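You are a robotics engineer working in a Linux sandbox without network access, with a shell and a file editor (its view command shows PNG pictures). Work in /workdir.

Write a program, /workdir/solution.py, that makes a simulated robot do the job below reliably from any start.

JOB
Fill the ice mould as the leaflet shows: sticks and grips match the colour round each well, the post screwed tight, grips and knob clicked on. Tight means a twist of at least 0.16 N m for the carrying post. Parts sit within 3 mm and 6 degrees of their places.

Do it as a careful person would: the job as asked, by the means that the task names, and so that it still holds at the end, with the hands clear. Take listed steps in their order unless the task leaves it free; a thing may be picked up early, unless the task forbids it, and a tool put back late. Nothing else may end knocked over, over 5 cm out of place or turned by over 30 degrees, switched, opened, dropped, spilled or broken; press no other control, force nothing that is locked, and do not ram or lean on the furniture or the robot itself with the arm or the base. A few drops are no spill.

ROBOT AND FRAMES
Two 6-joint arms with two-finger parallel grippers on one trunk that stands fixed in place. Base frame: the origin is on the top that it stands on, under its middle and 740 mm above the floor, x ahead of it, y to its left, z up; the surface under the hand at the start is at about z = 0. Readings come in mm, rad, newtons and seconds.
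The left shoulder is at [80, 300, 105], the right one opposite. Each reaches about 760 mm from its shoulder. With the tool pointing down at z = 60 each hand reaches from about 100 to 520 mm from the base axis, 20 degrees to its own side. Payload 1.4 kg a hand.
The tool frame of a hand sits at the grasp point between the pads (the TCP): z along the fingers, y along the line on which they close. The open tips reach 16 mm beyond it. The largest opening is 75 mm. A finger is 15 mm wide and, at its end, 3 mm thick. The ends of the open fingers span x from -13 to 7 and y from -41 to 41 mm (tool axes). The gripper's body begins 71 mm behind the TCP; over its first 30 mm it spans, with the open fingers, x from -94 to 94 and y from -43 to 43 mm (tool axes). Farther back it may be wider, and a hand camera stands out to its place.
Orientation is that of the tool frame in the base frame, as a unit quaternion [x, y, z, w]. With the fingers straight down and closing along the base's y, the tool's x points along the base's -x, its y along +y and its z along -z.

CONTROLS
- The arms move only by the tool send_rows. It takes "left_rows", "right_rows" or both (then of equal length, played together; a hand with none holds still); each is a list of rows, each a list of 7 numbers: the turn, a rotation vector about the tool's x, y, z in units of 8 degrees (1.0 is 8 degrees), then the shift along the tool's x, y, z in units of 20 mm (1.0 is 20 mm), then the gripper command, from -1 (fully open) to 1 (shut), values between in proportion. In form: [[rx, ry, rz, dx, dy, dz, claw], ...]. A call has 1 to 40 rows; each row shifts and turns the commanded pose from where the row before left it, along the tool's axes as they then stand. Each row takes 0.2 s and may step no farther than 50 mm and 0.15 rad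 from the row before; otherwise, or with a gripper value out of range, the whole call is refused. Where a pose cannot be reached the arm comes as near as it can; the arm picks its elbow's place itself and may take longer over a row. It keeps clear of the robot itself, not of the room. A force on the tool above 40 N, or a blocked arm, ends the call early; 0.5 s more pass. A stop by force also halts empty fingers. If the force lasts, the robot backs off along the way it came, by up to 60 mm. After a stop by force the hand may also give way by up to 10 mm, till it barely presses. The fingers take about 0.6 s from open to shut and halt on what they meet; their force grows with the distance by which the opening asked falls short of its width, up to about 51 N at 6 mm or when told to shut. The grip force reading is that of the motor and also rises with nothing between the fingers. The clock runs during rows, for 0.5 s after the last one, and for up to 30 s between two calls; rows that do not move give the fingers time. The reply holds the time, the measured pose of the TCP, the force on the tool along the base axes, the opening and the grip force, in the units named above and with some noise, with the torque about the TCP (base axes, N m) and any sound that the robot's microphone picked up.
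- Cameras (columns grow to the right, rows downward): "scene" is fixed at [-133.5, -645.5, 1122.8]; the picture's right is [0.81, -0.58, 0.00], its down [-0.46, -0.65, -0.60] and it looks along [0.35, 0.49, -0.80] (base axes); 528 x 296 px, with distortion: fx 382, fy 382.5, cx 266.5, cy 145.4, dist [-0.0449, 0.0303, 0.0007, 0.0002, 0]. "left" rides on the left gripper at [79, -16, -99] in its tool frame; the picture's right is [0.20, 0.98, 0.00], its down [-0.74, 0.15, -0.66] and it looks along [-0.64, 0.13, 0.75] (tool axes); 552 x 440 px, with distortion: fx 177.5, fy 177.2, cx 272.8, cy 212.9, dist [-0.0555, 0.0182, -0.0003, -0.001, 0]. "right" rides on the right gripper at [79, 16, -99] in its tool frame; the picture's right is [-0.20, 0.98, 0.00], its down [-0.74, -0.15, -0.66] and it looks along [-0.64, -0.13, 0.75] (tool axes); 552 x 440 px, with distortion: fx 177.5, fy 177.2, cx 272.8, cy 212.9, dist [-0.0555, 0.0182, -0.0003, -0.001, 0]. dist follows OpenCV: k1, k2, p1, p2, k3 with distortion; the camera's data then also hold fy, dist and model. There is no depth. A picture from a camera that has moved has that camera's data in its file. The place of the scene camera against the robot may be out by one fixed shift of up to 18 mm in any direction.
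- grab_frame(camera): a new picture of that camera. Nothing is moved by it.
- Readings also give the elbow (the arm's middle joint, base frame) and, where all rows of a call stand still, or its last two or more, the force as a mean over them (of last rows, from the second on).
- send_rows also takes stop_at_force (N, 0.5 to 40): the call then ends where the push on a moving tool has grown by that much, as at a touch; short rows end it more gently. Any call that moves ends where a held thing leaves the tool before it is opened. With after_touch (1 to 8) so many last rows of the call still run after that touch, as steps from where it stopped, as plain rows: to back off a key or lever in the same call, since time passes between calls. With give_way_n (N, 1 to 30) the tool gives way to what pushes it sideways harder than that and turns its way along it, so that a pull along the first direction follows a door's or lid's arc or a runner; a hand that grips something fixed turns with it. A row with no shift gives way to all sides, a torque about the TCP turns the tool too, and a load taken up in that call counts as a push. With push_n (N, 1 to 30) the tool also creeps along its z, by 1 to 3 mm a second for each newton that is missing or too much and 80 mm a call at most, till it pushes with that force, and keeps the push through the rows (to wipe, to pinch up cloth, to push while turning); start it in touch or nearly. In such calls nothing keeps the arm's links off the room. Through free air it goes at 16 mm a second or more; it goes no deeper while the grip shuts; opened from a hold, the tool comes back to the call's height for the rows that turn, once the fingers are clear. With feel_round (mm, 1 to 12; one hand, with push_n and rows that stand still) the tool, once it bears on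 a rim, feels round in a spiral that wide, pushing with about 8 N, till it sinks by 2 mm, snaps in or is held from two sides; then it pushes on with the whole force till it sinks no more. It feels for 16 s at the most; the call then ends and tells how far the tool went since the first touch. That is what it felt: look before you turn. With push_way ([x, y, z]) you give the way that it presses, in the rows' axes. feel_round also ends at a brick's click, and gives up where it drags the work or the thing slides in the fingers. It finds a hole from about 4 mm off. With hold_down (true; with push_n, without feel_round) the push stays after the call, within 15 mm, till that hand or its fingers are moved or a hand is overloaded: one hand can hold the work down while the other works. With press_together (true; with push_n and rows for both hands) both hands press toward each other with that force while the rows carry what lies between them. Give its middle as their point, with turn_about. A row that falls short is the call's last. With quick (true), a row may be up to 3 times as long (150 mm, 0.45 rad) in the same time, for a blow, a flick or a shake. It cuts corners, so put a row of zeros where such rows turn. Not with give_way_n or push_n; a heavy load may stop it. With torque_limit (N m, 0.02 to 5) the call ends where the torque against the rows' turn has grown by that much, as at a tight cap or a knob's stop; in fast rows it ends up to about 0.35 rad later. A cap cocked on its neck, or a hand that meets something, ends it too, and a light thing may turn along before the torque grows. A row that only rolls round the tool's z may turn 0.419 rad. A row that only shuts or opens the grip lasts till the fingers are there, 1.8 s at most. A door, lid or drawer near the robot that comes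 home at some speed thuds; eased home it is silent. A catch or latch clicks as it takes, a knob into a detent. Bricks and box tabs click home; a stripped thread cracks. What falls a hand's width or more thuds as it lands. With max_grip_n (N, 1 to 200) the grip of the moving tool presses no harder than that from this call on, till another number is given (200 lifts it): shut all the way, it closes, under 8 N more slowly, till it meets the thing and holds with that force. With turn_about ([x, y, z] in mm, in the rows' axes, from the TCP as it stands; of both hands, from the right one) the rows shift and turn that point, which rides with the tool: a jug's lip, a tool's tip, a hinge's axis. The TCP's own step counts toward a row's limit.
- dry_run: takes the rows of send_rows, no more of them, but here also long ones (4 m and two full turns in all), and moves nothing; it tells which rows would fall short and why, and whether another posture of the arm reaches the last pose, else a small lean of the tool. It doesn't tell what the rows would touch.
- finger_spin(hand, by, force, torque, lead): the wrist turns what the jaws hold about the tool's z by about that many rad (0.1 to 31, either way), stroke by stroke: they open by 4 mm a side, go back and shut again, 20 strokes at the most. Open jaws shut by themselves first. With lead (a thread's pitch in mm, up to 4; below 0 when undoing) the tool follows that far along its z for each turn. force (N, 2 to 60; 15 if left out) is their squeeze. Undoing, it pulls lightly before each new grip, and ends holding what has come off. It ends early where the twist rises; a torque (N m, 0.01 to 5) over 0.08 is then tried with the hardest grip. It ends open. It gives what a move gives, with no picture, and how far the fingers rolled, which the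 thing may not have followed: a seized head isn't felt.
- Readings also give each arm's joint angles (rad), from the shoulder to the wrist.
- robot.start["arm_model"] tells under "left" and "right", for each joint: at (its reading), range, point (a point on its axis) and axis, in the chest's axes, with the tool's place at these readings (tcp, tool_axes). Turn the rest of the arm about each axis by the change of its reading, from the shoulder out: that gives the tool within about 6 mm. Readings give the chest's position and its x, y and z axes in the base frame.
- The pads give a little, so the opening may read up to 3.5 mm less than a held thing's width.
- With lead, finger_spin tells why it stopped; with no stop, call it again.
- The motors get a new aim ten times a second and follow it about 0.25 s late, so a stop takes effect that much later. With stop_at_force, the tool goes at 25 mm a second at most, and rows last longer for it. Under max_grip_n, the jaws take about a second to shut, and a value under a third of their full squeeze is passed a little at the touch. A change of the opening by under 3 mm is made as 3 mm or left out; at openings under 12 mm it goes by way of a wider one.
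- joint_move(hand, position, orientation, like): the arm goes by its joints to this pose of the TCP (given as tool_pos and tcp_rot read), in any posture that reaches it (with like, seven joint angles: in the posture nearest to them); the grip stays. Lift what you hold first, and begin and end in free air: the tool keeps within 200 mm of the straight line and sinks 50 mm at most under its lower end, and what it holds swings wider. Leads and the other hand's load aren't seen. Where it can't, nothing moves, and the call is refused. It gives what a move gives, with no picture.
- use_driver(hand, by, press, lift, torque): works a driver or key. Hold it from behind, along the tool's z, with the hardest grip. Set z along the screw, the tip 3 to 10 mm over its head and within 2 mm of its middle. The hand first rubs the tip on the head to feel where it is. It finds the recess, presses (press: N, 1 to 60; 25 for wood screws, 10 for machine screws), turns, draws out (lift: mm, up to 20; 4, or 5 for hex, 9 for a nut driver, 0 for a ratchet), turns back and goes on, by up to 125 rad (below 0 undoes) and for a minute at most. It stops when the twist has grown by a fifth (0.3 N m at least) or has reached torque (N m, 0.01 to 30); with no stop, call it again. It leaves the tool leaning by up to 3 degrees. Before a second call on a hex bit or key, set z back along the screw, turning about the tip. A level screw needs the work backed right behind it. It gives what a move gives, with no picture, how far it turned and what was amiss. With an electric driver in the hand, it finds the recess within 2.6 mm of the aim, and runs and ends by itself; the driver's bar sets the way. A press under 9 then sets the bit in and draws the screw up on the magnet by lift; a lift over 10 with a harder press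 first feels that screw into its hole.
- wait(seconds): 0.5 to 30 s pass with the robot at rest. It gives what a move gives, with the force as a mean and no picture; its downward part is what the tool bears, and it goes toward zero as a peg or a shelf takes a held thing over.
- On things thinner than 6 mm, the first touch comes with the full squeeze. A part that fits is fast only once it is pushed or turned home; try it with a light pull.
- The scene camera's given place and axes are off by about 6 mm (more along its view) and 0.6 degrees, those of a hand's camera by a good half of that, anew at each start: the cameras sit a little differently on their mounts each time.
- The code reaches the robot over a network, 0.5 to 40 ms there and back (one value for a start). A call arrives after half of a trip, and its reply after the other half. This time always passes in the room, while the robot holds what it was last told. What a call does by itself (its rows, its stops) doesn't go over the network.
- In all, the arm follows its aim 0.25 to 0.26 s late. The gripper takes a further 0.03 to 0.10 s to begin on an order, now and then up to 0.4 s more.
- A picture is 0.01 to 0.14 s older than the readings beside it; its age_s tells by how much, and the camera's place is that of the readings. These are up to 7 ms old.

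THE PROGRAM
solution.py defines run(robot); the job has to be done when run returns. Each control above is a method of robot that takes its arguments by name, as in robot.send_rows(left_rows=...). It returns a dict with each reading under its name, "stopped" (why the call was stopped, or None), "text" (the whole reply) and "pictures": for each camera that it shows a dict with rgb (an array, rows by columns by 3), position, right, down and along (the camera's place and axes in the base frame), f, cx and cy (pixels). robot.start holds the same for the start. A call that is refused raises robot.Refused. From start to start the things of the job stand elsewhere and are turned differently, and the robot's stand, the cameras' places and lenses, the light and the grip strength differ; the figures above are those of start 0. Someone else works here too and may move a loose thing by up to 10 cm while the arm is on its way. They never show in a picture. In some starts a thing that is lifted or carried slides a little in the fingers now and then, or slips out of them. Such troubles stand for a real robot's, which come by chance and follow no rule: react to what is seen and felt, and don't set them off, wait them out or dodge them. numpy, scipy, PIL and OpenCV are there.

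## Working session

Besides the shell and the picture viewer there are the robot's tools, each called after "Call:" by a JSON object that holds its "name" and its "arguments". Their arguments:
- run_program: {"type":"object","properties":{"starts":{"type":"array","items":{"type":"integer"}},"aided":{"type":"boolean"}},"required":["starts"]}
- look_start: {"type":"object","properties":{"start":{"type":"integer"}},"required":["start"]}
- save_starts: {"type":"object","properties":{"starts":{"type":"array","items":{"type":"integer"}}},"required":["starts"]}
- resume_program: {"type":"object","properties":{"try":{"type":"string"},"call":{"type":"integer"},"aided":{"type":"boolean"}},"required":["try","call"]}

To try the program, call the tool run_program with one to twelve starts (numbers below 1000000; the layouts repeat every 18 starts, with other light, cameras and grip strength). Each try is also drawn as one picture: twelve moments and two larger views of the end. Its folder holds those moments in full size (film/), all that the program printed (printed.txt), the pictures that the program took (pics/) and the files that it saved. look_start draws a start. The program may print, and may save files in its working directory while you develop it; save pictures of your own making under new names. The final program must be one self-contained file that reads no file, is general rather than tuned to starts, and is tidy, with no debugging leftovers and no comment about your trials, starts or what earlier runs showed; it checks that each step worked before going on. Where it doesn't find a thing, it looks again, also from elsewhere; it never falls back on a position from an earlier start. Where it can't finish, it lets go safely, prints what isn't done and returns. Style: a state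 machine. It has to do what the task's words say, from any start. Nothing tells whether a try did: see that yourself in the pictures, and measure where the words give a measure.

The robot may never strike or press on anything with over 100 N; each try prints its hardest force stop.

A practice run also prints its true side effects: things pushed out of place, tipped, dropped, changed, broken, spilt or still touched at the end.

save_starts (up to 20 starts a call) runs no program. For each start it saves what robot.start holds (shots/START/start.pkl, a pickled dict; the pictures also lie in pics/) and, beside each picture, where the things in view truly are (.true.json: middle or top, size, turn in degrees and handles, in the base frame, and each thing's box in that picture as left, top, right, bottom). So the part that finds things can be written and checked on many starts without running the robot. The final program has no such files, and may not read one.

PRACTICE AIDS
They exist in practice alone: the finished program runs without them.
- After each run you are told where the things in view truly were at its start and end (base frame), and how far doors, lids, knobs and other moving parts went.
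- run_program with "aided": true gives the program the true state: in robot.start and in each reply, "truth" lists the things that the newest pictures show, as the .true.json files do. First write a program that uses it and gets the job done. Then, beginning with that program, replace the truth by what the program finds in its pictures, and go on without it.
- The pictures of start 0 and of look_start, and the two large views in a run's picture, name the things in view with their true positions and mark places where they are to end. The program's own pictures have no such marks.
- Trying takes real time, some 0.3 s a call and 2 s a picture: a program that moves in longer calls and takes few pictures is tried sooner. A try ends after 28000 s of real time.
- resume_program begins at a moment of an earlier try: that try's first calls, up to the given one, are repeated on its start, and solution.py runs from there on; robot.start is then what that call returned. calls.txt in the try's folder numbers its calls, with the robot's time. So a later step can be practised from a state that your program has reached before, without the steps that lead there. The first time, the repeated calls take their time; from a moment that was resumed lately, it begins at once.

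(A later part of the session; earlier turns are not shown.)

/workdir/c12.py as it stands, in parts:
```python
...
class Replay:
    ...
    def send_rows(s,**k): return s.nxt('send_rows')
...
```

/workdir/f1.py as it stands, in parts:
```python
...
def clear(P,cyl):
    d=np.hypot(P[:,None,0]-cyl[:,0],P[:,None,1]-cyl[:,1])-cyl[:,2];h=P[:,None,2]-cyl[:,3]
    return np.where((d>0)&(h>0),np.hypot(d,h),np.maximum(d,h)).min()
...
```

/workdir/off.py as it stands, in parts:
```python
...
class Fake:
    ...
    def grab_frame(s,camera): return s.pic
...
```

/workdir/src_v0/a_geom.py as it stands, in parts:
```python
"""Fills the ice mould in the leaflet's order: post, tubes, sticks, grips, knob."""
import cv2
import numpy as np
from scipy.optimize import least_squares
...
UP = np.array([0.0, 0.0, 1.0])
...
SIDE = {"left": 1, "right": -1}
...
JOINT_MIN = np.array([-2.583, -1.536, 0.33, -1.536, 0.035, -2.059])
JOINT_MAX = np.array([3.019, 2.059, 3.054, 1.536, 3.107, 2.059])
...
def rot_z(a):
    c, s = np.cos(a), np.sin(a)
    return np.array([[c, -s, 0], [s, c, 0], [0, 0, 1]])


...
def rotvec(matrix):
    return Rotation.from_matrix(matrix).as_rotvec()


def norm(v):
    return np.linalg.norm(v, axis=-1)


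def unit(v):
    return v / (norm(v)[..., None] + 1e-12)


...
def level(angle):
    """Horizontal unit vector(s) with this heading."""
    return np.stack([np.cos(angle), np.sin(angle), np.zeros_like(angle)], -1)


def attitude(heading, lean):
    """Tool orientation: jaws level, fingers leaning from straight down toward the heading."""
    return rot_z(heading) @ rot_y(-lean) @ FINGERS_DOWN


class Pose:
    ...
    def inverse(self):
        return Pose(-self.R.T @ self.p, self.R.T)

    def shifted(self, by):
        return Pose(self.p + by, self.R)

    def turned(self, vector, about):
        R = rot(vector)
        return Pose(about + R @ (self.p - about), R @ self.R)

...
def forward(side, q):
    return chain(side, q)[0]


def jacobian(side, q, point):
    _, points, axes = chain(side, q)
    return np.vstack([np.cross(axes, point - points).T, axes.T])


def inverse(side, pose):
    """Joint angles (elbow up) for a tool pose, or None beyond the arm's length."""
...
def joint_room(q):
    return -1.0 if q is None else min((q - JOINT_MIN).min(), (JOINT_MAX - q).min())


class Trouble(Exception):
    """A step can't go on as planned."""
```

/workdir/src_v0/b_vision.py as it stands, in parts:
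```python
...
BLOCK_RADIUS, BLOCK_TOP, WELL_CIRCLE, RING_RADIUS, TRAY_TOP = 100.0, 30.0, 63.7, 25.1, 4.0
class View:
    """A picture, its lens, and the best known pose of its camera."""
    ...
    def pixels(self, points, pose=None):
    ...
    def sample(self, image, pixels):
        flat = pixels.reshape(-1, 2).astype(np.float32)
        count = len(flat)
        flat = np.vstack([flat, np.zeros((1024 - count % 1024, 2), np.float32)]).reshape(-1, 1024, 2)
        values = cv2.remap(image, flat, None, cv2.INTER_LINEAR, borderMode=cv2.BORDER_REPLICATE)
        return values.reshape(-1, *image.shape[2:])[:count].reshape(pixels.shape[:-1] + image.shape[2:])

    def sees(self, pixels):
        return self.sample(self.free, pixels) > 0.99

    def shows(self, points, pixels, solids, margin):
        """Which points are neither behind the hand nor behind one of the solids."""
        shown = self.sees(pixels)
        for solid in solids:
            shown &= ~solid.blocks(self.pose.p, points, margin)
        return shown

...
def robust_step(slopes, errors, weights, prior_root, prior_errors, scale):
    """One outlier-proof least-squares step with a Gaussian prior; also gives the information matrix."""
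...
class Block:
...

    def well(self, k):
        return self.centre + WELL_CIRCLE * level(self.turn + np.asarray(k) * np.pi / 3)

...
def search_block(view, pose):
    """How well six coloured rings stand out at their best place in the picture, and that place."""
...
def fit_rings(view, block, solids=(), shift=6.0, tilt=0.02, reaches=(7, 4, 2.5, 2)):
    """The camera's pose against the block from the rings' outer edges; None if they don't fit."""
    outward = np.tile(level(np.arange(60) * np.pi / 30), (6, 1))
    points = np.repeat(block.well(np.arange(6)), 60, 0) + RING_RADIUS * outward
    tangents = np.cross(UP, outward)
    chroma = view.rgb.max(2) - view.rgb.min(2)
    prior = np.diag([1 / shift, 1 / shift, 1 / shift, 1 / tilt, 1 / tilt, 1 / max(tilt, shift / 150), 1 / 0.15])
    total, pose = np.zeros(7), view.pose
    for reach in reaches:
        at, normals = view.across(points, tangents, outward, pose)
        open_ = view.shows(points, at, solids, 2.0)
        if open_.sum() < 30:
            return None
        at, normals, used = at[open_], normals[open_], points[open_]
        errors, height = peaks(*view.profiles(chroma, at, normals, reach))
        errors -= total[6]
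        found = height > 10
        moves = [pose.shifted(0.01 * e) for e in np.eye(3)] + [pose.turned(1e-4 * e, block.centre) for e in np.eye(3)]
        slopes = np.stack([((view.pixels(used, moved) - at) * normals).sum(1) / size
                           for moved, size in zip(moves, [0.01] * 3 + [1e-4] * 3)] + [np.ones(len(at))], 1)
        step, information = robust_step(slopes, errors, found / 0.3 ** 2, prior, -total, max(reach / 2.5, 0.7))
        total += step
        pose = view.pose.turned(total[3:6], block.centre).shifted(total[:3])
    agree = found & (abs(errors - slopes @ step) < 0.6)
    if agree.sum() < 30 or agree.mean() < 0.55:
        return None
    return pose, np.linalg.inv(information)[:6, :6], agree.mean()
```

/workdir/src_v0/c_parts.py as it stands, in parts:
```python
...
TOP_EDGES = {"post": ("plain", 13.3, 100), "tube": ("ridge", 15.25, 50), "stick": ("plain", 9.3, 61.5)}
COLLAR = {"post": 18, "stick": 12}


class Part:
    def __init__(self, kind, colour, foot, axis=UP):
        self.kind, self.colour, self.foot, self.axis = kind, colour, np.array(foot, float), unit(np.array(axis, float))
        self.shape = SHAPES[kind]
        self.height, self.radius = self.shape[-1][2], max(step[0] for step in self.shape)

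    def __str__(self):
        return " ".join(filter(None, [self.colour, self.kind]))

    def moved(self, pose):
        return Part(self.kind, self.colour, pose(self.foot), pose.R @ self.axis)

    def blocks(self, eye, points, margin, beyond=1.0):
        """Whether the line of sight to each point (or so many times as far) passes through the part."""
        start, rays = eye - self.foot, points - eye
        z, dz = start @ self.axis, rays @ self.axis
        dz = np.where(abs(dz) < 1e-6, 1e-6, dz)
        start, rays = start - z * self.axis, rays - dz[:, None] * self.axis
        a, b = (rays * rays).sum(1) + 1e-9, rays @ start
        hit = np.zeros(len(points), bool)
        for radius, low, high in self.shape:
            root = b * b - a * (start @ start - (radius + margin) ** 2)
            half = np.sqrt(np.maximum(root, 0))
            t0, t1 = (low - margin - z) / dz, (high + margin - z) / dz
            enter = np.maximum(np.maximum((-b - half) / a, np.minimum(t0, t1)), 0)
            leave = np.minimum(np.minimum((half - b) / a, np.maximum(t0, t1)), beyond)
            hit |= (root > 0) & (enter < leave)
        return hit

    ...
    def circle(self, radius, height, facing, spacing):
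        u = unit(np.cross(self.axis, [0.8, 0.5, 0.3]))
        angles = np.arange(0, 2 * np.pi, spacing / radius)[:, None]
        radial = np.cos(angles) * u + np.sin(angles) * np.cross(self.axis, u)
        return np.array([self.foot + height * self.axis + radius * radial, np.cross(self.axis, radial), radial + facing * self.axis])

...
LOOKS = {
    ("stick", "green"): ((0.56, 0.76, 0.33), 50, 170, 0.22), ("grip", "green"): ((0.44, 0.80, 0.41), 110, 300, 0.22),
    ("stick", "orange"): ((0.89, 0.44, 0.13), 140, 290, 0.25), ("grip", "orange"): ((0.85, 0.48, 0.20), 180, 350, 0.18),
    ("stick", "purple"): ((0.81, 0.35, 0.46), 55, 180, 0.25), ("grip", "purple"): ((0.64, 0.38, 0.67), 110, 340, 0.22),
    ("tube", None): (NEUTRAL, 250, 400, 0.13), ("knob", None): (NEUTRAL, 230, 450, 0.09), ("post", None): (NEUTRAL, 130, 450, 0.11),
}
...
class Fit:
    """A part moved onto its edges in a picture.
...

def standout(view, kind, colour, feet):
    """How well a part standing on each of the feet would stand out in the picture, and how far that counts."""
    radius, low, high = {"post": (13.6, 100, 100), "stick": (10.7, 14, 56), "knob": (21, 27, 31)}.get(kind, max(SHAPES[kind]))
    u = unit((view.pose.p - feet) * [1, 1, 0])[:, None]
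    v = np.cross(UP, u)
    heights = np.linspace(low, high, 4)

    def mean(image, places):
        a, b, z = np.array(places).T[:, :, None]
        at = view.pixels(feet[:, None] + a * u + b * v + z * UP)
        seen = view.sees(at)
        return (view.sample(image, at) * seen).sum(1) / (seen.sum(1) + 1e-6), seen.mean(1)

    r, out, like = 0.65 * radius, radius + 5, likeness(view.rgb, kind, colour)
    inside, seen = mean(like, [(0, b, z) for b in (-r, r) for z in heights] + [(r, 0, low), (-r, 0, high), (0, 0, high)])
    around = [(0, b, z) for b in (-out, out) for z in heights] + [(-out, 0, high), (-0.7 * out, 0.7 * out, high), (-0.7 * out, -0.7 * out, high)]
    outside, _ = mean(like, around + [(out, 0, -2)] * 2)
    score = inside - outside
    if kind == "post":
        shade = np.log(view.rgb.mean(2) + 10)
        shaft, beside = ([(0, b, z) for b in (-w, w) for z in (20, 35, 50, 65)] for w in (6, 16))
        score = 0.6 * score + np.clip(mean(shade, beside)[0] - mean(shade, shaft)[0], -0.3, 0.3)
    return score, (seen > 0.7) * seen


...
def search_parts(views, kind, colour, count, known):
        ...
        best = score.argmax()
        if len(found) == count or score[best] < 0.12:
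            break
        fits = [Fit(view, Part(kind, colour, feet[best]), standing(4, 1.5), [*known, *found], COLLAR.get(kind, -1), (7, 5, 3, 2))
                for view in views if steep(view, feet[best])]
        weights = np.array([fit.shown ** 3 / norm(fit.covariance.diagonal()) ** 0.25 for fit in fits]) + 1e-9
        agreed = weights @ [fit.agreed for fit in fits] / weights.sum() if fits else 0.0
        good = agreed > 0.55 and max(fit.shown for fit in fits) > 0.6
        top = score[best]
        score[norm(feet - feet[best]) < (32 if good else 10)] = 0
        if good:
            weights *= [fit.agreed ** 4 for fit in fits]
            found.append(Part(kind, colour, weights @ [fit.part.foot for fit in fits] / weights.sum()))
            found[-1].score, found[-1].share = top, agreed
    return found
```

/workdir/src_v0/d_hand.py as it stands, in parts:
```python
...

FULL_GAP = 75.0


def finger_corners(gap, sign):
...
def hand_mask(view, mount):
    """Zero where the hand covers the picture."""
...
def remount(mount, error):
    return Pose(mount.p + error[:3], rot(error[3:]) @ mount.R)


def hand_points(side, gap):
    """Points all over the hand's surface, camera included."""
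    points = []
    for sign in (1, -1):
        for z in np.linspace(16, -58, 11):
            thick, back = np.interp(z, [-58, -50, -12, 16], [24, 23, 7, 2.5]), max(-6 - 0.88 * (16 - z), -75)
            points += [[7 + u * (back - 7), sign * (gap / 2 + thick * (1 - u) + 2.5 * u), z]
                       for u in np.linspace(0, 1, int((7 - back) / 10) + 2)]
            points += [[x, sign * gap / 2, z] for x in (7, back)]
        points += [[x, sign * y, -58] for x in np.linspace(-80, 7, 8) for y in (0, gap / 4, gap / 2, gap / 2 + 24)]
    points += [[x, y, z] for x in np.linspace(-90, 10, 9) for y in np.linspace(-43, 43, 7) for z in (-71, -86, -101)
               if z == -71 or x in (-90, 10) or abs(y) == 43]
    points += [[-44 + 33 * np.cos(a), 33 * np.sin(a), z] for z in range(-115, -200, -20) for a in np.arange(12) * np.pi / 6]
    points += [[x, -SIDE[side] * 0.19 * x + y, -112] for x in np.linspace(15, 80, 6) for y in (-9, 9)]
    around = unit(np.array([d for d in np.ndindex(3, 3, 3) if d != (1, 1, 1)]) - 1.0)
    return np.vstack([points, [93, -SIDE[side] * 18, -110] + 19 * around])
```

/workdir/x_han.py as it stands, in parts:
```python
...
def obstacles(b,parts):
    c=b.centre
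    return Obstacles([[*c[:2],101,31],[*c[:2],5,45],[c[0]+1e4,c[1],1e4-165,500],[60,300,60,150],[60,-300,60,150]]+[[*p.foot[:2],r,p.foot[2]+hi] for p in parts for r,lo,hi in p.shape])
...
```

```bash
cd /workdir && cat > src/e_arm.py <<'E'
# ---------------------------------------------------------------- arms

FRICTION = np.array([0.007, 0.027, 0.022, 0.025, 0.020, 0.015])        # a joint trails its command by this much
BACKLASH = np.array([0.0034, 0.0012, 0.0005, 0.0006, 0.0028, 0.0014])  # and its link trails the motor by this much
RUN_UP = 0.018                                                         # shorter steps stick and slip
STIFFNESS = np.array([80.0, 80, 80, 10, 10, 10]) * 1000                # N mm for each rad
FULL_GRIP = 200


class Arm:
    """One arm. Poses are true ones: the motors' readings corrected by a calibration."""

    def __init__(self, robot, side):
        self.robot, self.side, self.foot = robot, side, np.array([60.0, 300.0 * SIDE[side], 0.0])
        self.offsets, self.backlash, self.play = np.zeros(6), BACKLASH.copy(), np.zeros(6)
        self.base = Pose(np.zeros(3), np.eye(3))
        self.lag = {1: FRICTION.copy(), -1: FRICTION.copy()}
        self.opening, self.load, self.astray, self.sounds = FULL_GAP, None, False, ""
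        self.read(robot.start)
        self.command = forward(side, self.q)
        self.first_view = self.view = View(robot.start["pictures"][side])
        self.mount = self.given_mount = self.command.inverse() @ self.view.pose

    def read(self, reply):
        side = self.side
        q = np.delete(np.array(reply[side + "_joint angles"], float), 2)
        tool = forward(side, q).p
        slopes = jacobian(side, q, tool)[:3]
        self.q = q + slopes.T @ np.linalg.solve(slopes @ slopes.T + 200 ** 2 * np.eye(3), reply[side + "_tool_pos"] - tool)
        self.gap = reply[side + "_finger_gap"]
        self.force, self.torque = np.array(reply[side + "_contact_force"]), np.array(reply[side + "_torque"])
        self.sounds += str(reply.get("heard") or "")

    def at(self):
        """Where the links are, in terms of motor angles without backlash."""
        return self.q - self.backlash * self.play

    def pose(self, q=None):
        return self.base @ forward(self.side, (self.at() if q is None else q) + self.offsets)

    def joints(self, pose):
        q = inverse(self.side, self.base.inverse() @ pose)
        return None if q is None else q - self.offsets

    def bearing(self, point):
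        return np.arctan2(point[1] - self.foot[1], point[0] - self.foot[0])

    def shape(self):
        """Points all over the hand and its load, in the tool's frame."""
        hand = hand_points(self.side, max(self.gap, self.opening))
        return np.vstack([hand, self.load.surface()]) if self.load else hand

    def look(self):
        view = self.view = View(self.robot.grab_frame(camera=self.side)["pictures"][self.side])
        view.q, view.play, view.gap = self.q, self.play, self.gap
        view.pose = self.pose() @ self.mount
        view.free *= hand_mask(view, self.mount)
        return view

    def send(self, commands, **options):
        """Plays joint commands, one a row."""
        rows, pose, q = [], self.command, inverse(self.side, self.command)
        claw = float(1 - 2 * self.opening / FULL_GAP)
        for goal in commands:
            goal = np.clip(goal, JOINT_MIN - [0, 0, 0.06, 0, 0, 0], JOINT_MAX - 0.003)
            whole = pose.inverse() @ forward(self.side, goal)
            pieces = int(max(norm(whole.p) / 46, norm(rotvec(whole.R)) / 0.14)) + 1
            for piece in range(1, pieces + 1):
                after = forward(self.side, q + (goal - q) * piece / pieces)
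                step = pose.inverse() @ after
                rows.append([*(np.degrees(rotvec(step.R)) / 8).tolist(), *(step.p / 20).tolist(), claw])
                pose = after
            q = goal
        self.astray = True
        for first in range(0, len(rows), 40):
            reply = self.robot.send_rows(**{self.side + "_rows": rows[first:first + 40]}, **options)
            self.read(reply)
            if reply["stopped"] or "short by" in reply["text"]:
                raise Trouble("the %s arm was held up: %s" % (self.side, reply["stopped"] or "out of reach"))
        self.command, self.astray = pose, False

    def ways(self, path):
        """Which way each joint has to be urged at each point of a path."""
        path = np.vstack([self.at(), path])
        ways = np.zeros((len(path) - 1, 6), int)
        for j in range(6):
            at, way = path[0, j], 0
            for k in range(1, len(path)):
                ahead = path[k:, j] - at
                far = np.flatnonzero(abs(ahead) > 0.0015)
                if len(far) and ahead[0] * ahead[far[0]] >= 0:
                    way = int(np.sign(ahead[far[0]]))
                if way * ahead[0] > 0:
                    at = path[k, j]
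                ways[k - 1, j] = way
        return ways

    def lead(self, q, force):
        """How far the joints' commands have to run ahead for the tool to push upward with a force."""
        return force * jacobian(self.side, q, forward(self.side, q).p)[2] / STIFFNESS

    def follow(self, path, free=True):
        """Moves through joint positions, one a row, leading each joint by its friction and backlash.

        A move through free air also updates what is known of the friction."""
        path, start = np.array(path), self.q
        ways = self.ways(path)
        motors = path + self.backlash * np.where(ways == 0, self.play, ways)
        commands = motors + np.where(ways > 0, self.lag[1], np.where(ways < 0, -self.lag[-1], (self.lag[1] - self.lag[-1]) / 2))
        if self.load:
            commands += [self.lead(q, WEIGHTS.get(self.load.kind, 0.0)) for q in path]
        self.send([*commands, commands[-1]])
        if free and abs(motors[-1] - self.q).max() > 0.05:
            self.astray = True
            raise Trouble("the %s arm didn't get to its place" % self.side)
        trail, play = np.vstack([start, motors]), self.play.copy()
        for j, way in enumerate(ways[-1]):
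            other = np.flatnonzero(ways[:, j] == -way) if way else []
            turn = other[-1] + 1 if len(other) else 0
            run = self.q[j] - trail[turn, j]
            play[j] = np.clip((-way if turn else play[j]) + run / self.backlash[j], -1, 1)
            if free and way * run > 0.012:
                lag = self.lag[way][j] + 0.35 * way * (motors[-1, j] - self.q[j])
                self.lag[way][j] = np.clip(lag, FRICTION[j] - 0.02, FRICTION[j] + 0.02)
        self.play = play

    def line(self, start, end, step=8.0):
        """Joint positions along a straight line between two poses."""
        count = int(max(norm(end.p - start.p), 280 * norm(rotvec(end.R @ start.R.T))) / step) + 1
        path = [self.joints(start.toward(end, share)) for share in np.arange(1, count + 1) / count]
        if min(map(joint_room, path)) < -0.01:
            raise Trouble("a pose is out of the %s arm's reach" % self.side)
        return path

    def paced(self, corners, speed=36.0, finish=3.0):
        """A joint position for each row along a joint path, easing off at both ends."""
        corners = np.vstack([self.at(), corners])
        tips = np.array([forward(self.side, q).p for q in corners])
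        lengths = np.maximum(norm(np.diff(tips, axis=0)), 280 * abs(np.diff(corners, axis=0)).max(1)) + 1e-3
        marks = np.r_[0, np.cumsum(lengths)]
        left, size, stops = marks[-1], finish, []
        while left > 0.3 * size or not stops:
            stops.append(left)
            left -= size
            size = min(speed, size * 1.8, max(0.6 * left, min(speed, 12.0)))
        return np.stack([np.interp(stops[::-1], marks, corners[:, j]) for j in range(6)], 1)

    def move(self, *poses, speed=36.0, finish=3.0, free=True):
        poses = [self.pose(), *poses]
        self.follow(self.paced([q for a, b in zip(poses, poses[1:]) for q in self.line(a, b)], speed, finish), free)

    def rise(self, height):
        """Goes straight up by this much, or as far as the arm can."""
        pose, path = self.pose(), []
        for lift in np.linspace(0, height, int(height / 6) + 2)[1:]:
            q = self.joints(pose.shifted(lift * UP))
            if joint_room(q) < min(0.03, joint_room(self.at())):
                break
            path.append(q)
        if path:
            self.follow(self.paced(path, finish=10.0), free=False)

    def run_up(self, pose, point):
        """Joint positions a little above a pose, from which every joint has a fair step to make."""
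        goal = self.joints(pose)
        steps = np.maximum(abs(self.line(pose, pose.shifted(8 * UP))[-1] - goal), RUN_UP)
        steps = steps * (2 * np.array(list(np.ndindex(*[2] * 6))) - 1)
        astray = sum(norm(steps @ jacobian(self.side, goal, p)[:3].T - 8 * UP) for p in (pose.p, pose(point)))
        return goal + steps[astray.argmin()]

    def arrive(self, pose, point):
        """Comes down to a pose so that a point of the tool is right over its place."""
        goal, above = self.line(pose, pose)[-1], self.run_up(pose, point)
        self.follow([*self.paced([*self.line(self.pose(), self.pose(above))[:-1], above], finish=12.0), above, goal])

    def press(self, q, forces):
        """Pushes straight down from joint positions with these forces, one a row."""
        leads = [self.lead(q, -force) for force in forces]
        self.send([q + lead + FRICTION * np.tanh(lead / 0.01) for lead in [*leads, leads[-1]]])

    def jaws(self, opening, force=FULL_GRIP):
        self.opening = opening
        self.send([inverse(self.side, self.command)], max_grip_n=force)

    def holds(self):
        return self.load is not None and abs(self.gap - self.load.gripped_width()) < 6

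    def resync(self):
        """After a stop the robot's commanded pose is unknown; a move by the joints in free air sets it anew."""
        self.command = forward(self.side, self.q)
        self.rise(45)
        here = forward(self.side, self.q)
        self.astray = True
        self.read(self.robot.joint_move(hand=self.side, position=here.p.tolist(), like=np.insert(self.q, 2, 0).tolist(),
                                        orientation=Rotation.from_matrix(here.R).as_quat().tolist()))
        self.command, self.astray = here, False

    def calibrate(self, sightings, fingers):
        """Fits joint offsets, backlash, the base's tilt and the camera's mount to pictures of the block.

        sightings holds (view, the camera's pose in the block's frame). Gives the block and the worst misfit."""
        mount_error, information = fingers
        mount_root = np.linalg.cholesky(np.linalg.inv(np.linalg.inv(information) + np.diag([0.3] * 3 + [1e-6] * 3))).T
        first = Block.at(self.pose(sightings[0][0].q) @ self.mount @ sightings[0][1].inverse())
        guess = np.r_[np.zeros(6), BACKLASH, 0, -0.008, 0, mount_error, first.centre[:2], first.turn]
        spread = np.r_[1e-4, [0.05] * 5, [0.0008] * 6, 0.01, 0.01, 4]

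        def unpack(x):
            self.offsets, self.backlash = x[:6], np.maximum(x[6:12], 3e-4)
            self.base = Pose([0, 0, x[14]], np.eye(3)).turned([x[12], x[13], 0], self.foot)
            self.mount = remount(self.given_mount, x[15:21])
            return Block(*x[21:])

        def misfit(x):
            frame, errors = unpack(x).frame(), [(x - guess)[:15] / spread, mount_root @ (x - guess)[15:21]]
            for view, camera in sightings:
                seen = self.pose(view.q - x[6:12] * view.play) @ self.mount @ camera.inverse()
                errors += [(seen.p - frame.p) / 0.35, rotvec(seen.R @ frame.R.T) / 0.0013]
            return np.concatenate(errors)

        fit = least_squares(misfit, guess, x_scale=np.r_[spread, [1] * 3, [0.004] * 3, 5, 5, 0.02], loss="soft_l1", f_scale=2.5)
        return unpack(fit.x), 0.35 * norm(fit.fun[21:].reshape(-1, 6)[:, :3]).max()


E
cat > src/f_plan.py <<'E'
# ---------------------------------------------------------------- keeping clear

TRANSIT_MARGIN = 22.0
LEAST_CLEARANCE = 4.0


class Obstacles:
    """Upright cylinders (x, y, radius, top) on the table."""

    def __init__(self, cylinders):
        self.cylinders = np.array(cylinders, float)

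    def clearance(self, points):
        low, high = points.min(0), points.max(0)
        x, y, radius, top = self.cylinders.T
        reach = radius + 30
        x, y, radius, top = self.cylinders[(x > low[0] - reach) & (x < high[0] + reach) & (y > low[1] - reach)
                                           & (y < high[1] + reach) & (top > low[2] - 30)].T
        aside, above = np.sqrt((points[:, :1] - x) ** 2 + (points[:, 1:2] - y) ** 2) - radius, points[:, 2:] - top
        apart = np.where((aside > 0) & (above > 0), np.sqrt(aside ** 2 + above ** 2), np.maximum(aside, above))
        return min(apart.min(initial=30.0), low[2] - TRAY_TOP)


def wall(point, heading, top):
    """A cylinder so wide that it fills all that lies beyond a point."""
    return [*(point[:2] + 1e5 * level(heading)[:2]), 1e5, top]


def route(arm, goal, obstacles):
    """Corners of a short joint path to the goal along which the hand and its load keep clear."""
    shape, ends = arm.shape(), np.array([arm.at(), goal])
    end_poses = [arm.pose(q) for q in ends]
    end_room = [obstacles.clearance(pose(shape)) for pose in end_poses]
    scale = np.array([400.0, 400, 350, 220, 200, 130])

    def free(q):
        pose = arm.pose(q)
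        near_ends = [room - 1.5 + 0.15 * max(norm(pose.p - end.p) - 25, 0) for room, end in zip(end_room, end_poses)]
        return obstacles.clearance(pose(shape)) >= min(TRANSIT_MARGIN, *near_ends)

    def open_between(a, b):
        count = int(norm((b - a) * scale) / 9) + 1
        return all(free(a + (b - a) * ((k * 0.618 + 0.5) % 1)) for k in range(count + count // 2))

    if open_between(*ends):
        return [goal]
    random = np.random.default_rng(0)
    raised = [arm.joints(pose.shifted(lift * UP)) for pose in end_poses for lift in (20, 45, 75, 110)]
    for count in (60, 200, 500):
        nodes = [*ends, *(q for q in raised if joint_room(q) > 0.05)]
        for _ in range(30 * count):
            if len(nodes) == count:
                break
            q = ends[0] + np.clip(random.uniform(-0.3, 1.3), 0, 1) * (ends[1] - ends[0])
            q = q + random.normal(size=6) * random.uniform(10, 50 + count / 6) / scale
            if joint_room(q) > 0.07 and free(q):
                nodes.append(q)
        nodes, checked = np.array(nodes), set()
        cost = norm((nodes[:, None] - nodes) * scale) + 40
        for _ in range(3 * count):
            length, before = dijkstra(cost, indices=0, return_predecessors=True)
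            if length[1] > 1e5:
                break
            path = [1]
            while path[-1]:
                path.append(before[path[-1]])
            for a, b in zip(path, path[1:]):
                if (a, b) not in checked and not open_between(nodes[a], nodes[b]):
                    cost[a, b] = cost[b, a] = 1e6
                    break
                checked.add((a, b))
            else:
                return list(nodes[path[-2::-1]])
    raise Trouble("no clear way for the %s arm" % arm.side)


# ---------------------------------------------------------------- choosing poses

BEST_STANCE = 19.0


def upright(load, foot, heading):
    """The tool pose that stands its load upright on a point."""
    across = unit(np.array([0.0, 1.0, 0.0]) - load.axis[1] * load.axis)
    R = rot_z(heading) @ np.array([np.cross(across, load.axis), across, load.axis])
    return Pose(foot - R @ load.foot, R)


def held(part, lean):
    """The part in the frame of a tool that has taken it with this lean."""
    axis = attitude(0.0, lean).T @ UP
    return Part(part.kind, part.colour, PAD - HANDLING[part.kind].grasp * axis, axis)


def best_stance(arm, load, foot, rise, obstacles, pressing=False):
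    """The merit of the best heading at which the hand can stand a load on a point from above, and that heading."""
    hand, best = hand_points(arm.side, HANDLING[load.kind].opening), (-np.inf, None)
    for turn in sorted(np.arange(-2.3, 2.31, 0.115), key=abs):
        if best[0] >= BEST_STANCE - 1.2 * abs(turn):
            break
        heading = arm.bearing(foot) + turn
        pose = upright(load, foot, heading)
        q = arm.joints(pose)
        if joint_room(q) < 0.07:
            continue
        lead = arm.lead(q, -30.0) if pressing else np.zeros(6)
        room = min(joint_room(q), joint_room(q + lead), joint_room(arm.joints(pose.shifted(rise * UP))))
        merit = 24 * min(room, 0.25) - 1.2 * abs(turn) - 10 * norm(lead[3:])
        if room >= 0.07 and merit + 13 > best[0]:
            clearance = obstacles.clearance(pose(hand))
            if clearance >= LEAST_CLEARANCE and merit + min(clearance, 13) > best[0]:
                best = (merit + min(clearance, 13), heading)
    return best


def widest_sweep(arm, post, obstacles):
    """How the arm can turn the post farthest in one stroke: the angle, the post in the tool's frame, the headings."""
    hand, best = hand_points(arm.side, HANDLING["post"].opening), (0.0, None, None)
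    for lean in np.arange(0.1, 0.9, 0.07):
        load, run = held(post, lean), []
        for heading in arm.bearing(post.foot) + np.arange(2.4, -2.5, -0.1):
            pose = upright(load, post.foot, heading)
            fits = joint_room(arm.joints(pose)) > 0.08 and obstacles.clearance(pose(hand)) > 12
            run = run + [heading] if fits else []
            if len(run) > 5 and run[0] - run[-1] > best[0] + 0.05:
                if joint_room(arm.joints(upright(load, post.foot + (HOVER + 5) * UP, np.mean(run)))) > 0.07:
                    best = (run[0] - run[-1], load, run)
    return best


def viewpoint(arm, focus, spread, earlier, obstacles):
    """Joint positions from which the camera shows most of the table round a point, apart from the earlier views."""
    x, y = np.meshgrid(np.arange(110, 540, 30.0), np.arange(-600, 560, 30.0))
    cells = np.stack([x, y, np.full_like(x, TRAY_TOP)], -1).reshape(-1, 3)
    wanted = np.exp(-(norm(cells - focus) / spread) ** 2 / 2)
    for view in earlier:
        wanted *= 1 - 0.7 * shown_well(view, cells, view.pose)
    random, shape, best = np.random.default_rng(len(earlier)), arm.shape(), (0.0, None)
    for _ in range(400):
        place = random.uniform([150, focus[1] - 1.5 * spread, 110], [440, focus[1] + 1.5 * spread, 250])
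        pose = Pose(place, attitude(arm.bearing(place) + random.uniform(-1.0, 1.0), random.uniform(0.0, 0.5)))
        q, camera = arm.joints(pose), pose @ arm.mount
        if joint_room(q) < 0.12:
            continue
        gain = wanted @ shown_well(arm.view, cells, camera) / (1 + 0.08 * norm(q - arm.at()))
        gain *= np.prod([1 - np.exp(-(norm(camera.p - view.pose.p) / 60) ** 2) for view in earlier])
        if gain > best[0] and obstacles.clearance(pose(shape)) > 26:
            best = (gain, q)
    if best[1] is None:
        raise Trouble("the %s arm has no place to look from" % arm.side)
    return best[1]


def shown_well(view, cells, camera):
    """From 0 to 1, how well a camera at this pose shows things that stand on the cells."""
    toward = camera.p - cells
    inside = view.sees(view.pixels(cells, camera)) & view.sees(view.pixels(cells + 60 * UP, camera))
    return inside * (toward[:, 2] > 0.66 * norm(toward)) * np.minimum(240 / norm(toward), 1)


def calibration_poses(arm, block, done, count, obstacles):
    """Joint positions, as unlike each other and the done ones as can be, from which the rings are in view."""
    random, shape, found = np.random.default_rng(len(done)), arm.shape(), []
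    rings = np.vstack([block.well(np.arange(6)) + aside for aside in 22 * level(np.arange(4) * np.pi / 2)])
    for _ in range(6000):
        pose = Pose(block.centre + random.uniform([-130, -130, 50], [70, 130, 170]),
                    attitude(arm.bearing(block.centre) + random.uniform(-1.1, 1.1), random.uniform(0, 0.65)))
        camera = pose @ arm.mount
        toward = camera.p - block.centre
        if norm(toward) > 260 or toward[2] < 0.6 * norm(toward) or joint_room(arm.joints(pose)) < 0.1:
            continue
        if arm.view.sees(arm.view.pixels(rings, camera)).mean() > 0.9 and obstacles.clearance(pose(shape)) > 26:
            found.append(arm.joints(pose))
        if len(found) == 200:
            break
    if len(found) < count:
        raise Trouble("the %s arm can't get the block in view" % arm.side)
    found, chosen = np.array(found), [arm.at(), *done]
    for _ in range(count):
        chosen.append(found[norm((found[:, None] - np.array(chosen)) * [1, 2, 2, 1.5, 1.5, 0.7]).min(1).argmax()])
    chosen, tour = chosen[-count:], [arm.at()]
    while chosen:
        tour.append(chosen.pop(int(np.argmin([norm(q - tour[-1]) for q in chosen]))))
    return tour[1:]


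E
python3 - <<'E'
import re
def sub(f,a,b,n=1):
    s=open(f).read();assert a in s,(f,a);open(f,'w').write(s.replace(a,b,n))
sub('src/a_geom.py','import cv2\n','from collections import Counter, namedtuple\nfrom enum import Enum, auto\nfrom functools import lru_cache\n\nimport cv2\n')
sub('src/b_vision.py','''    def well(self, k):''','''    @staticmethod
    def at(frame):
        return Block(*frame.p[:2], np.arctan2(frame.R[1, 0], frame.R[0, 0]))

    def well(self, k):''')
sub('src/b_vision.py','''    agree = found & (abs(errors - slopes @ step) < 0.6)
    if agree.sum() < 30 or agree.mean() < 0.55:
        return None
    return pose, np.linalg.inv(information)[:6, :6], agree.mean()
''','''    agree = found & (abs(errors - slopes @ step) < 0.6)
    if agree.sum() < 30 or agree.mean() < 0.55:
        return None
    return view.pose @ pose.inverse() @ block.frame()


def find_block(view, solids=()):
    """The block's frame, wherever it is in the picture and though the camera's tilt is badly known; or None."""
    across, given = np.cross(UP, unit(view.pose.R[:, 2] * [1, 1, 0])), view.pose
    poses = [given.turned(tilt * across, given.p).shifted(-160 * tilt * UP) for tilt in (0, 0.05, -0.05, 0.1, -0.1)]
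    (_, block), view.pose = max(((search_block(view, pose), pose) for pose in poses), key=lambda found: found[0][0])
    frame = fit_rings(view, block, [part.moved(block.frame()) for part in solids], 15, 0.06, (10, 7, 4, 2.5, 2, 2))
    frame, view.pose = frame and given @ view.pose.inverse() @ frame, given
    return frame
''')
sub('src/b_vision.py','''"""The camera's pose against the block from the rings' outer edges; None if they don't fit."""''','''"""The block's frame as the picture shows it, from the rings' outer edges; None if they don't fit."""''')
sub('src/b_vision.py','step, information = robust_step(slopes, errors, found / 0.3','step, _ = robust_step(slopes, errors, found / 0.3')
sub('src/c_parts.py','''COLLAR = {"post": 18, "stick": 12}
''','''COLLAR = {"post": 18, "stick": 12}
WEIGHTS = {"post": 1.5}
COLOURS = ("purple", "orange", "green")

# grasp: height of the pads above the part's foot; opening: of the jaws, to go round it.
# Then heights of its foot above the block: where it meets what it goes on, where it is let go, and at home.
Handling = namedtuple("Handling", "grasp opening entry release seat")
HANDLING = {
    "post": Handling(88, 44, 14, 0, 0),
    "tube": Handling(36, 48, 0, -20, -19),
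    "stick": Handling(53, 36, 31, -10, -15),
    "grip": Handling(45, 32, 43, 19, 20),
    "knob": Handling(22, 56, 114, 99, 100),
}
HOVER = 40.0
''')
sub('src/c_parts.py','''    def blocks(self, eye''','''    def gripped_width(self):
        return 2 * next(radius for radius, _, high in self.shape if high >= HANDLING[self.kind].grasp)

    def surface(self):
        return np.vstack([self.circle(radius, height, 0, 8)[0] for radius, low, high in self.shape
                          for height in np.linspace(low, high, int((high - low) / 20) + 2)])

    def cylinders(self):
        """Upright cylinders (x, y, radius, top) that contain the part."""
        return [[*self.foot[:2], radius, self.foot[2] + high] for radius, _, high in self.shape[self.kind in ("tube", "stick"):]]

    def blocks(self, eye''')
sub('src/c_parts.py','''            found[-1].score, found[-1].share = top, agreed
''','')
sub('src/c_parts.py','''        top = score[best]
''','')
sub('src/c_parts.py','''def standout(view''','''def fit_load(view, tool, load):
    """The held part (tool frame) as the picture shows it, also after it has slid in the fingers; or None."""
    def fit(shift, pitch, reaches):
        spread = np.kron(np.eye(2), tool.R) * [shift, 0.4, shift, 0.007, pitch, 0.007]
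        return Fit(view, load.moved(tool), spread, reaches=reaches)

    best = fit(1.5, 0.008, (5, 3, 2))
    if best.agreed < 0.7:
        slid = fit(6.0, 0.12, (16, 12, 8, 5, 3, 2))
        best = slid if slid.agreed > best.agreed + 0.1 else best
    return best.part.moved(tool.inverse()) if best.agreed > 0.3 else None


def ring_colours(view, frame, solids):
    """For each well, how much of its ring in the picture has each of the colours."""
    hues = np.array([LOOKS["grip", colour][0] for colour in COLOURS])
    hues, votes = unit(hues - hues.mean(1, keepdims=True)), np.zeros((6, 3))
    for k in range(6):
        points = frame(WELL_CIRCLE * level(k * np.pi / 3) + 21.5 * level(np.arange(24) * np.pi / 12))
        at = view.pixels(points)
        rgb = view.sample(view.rgb, at)[view.shows(points, at, solids, 2.0)]
        votes[k] = (unit(rgb - rgb.mean(1, keepdims=True)) @ hues.T > 0.8).sum(0) / len(points)
    return votes


def standout(view''')
sub('src/d_hand.py','FULL_GAP = 75.0\n','FULL_GAP = 75.0\nPAD = np.array([-1.0, 0.0, 10.0])\n')
sub('src/d_hand.py','def hand_points(side, gap):','@lru_cache\ndef hand_points(side, gap):')
E
```

```text
(no output)
```

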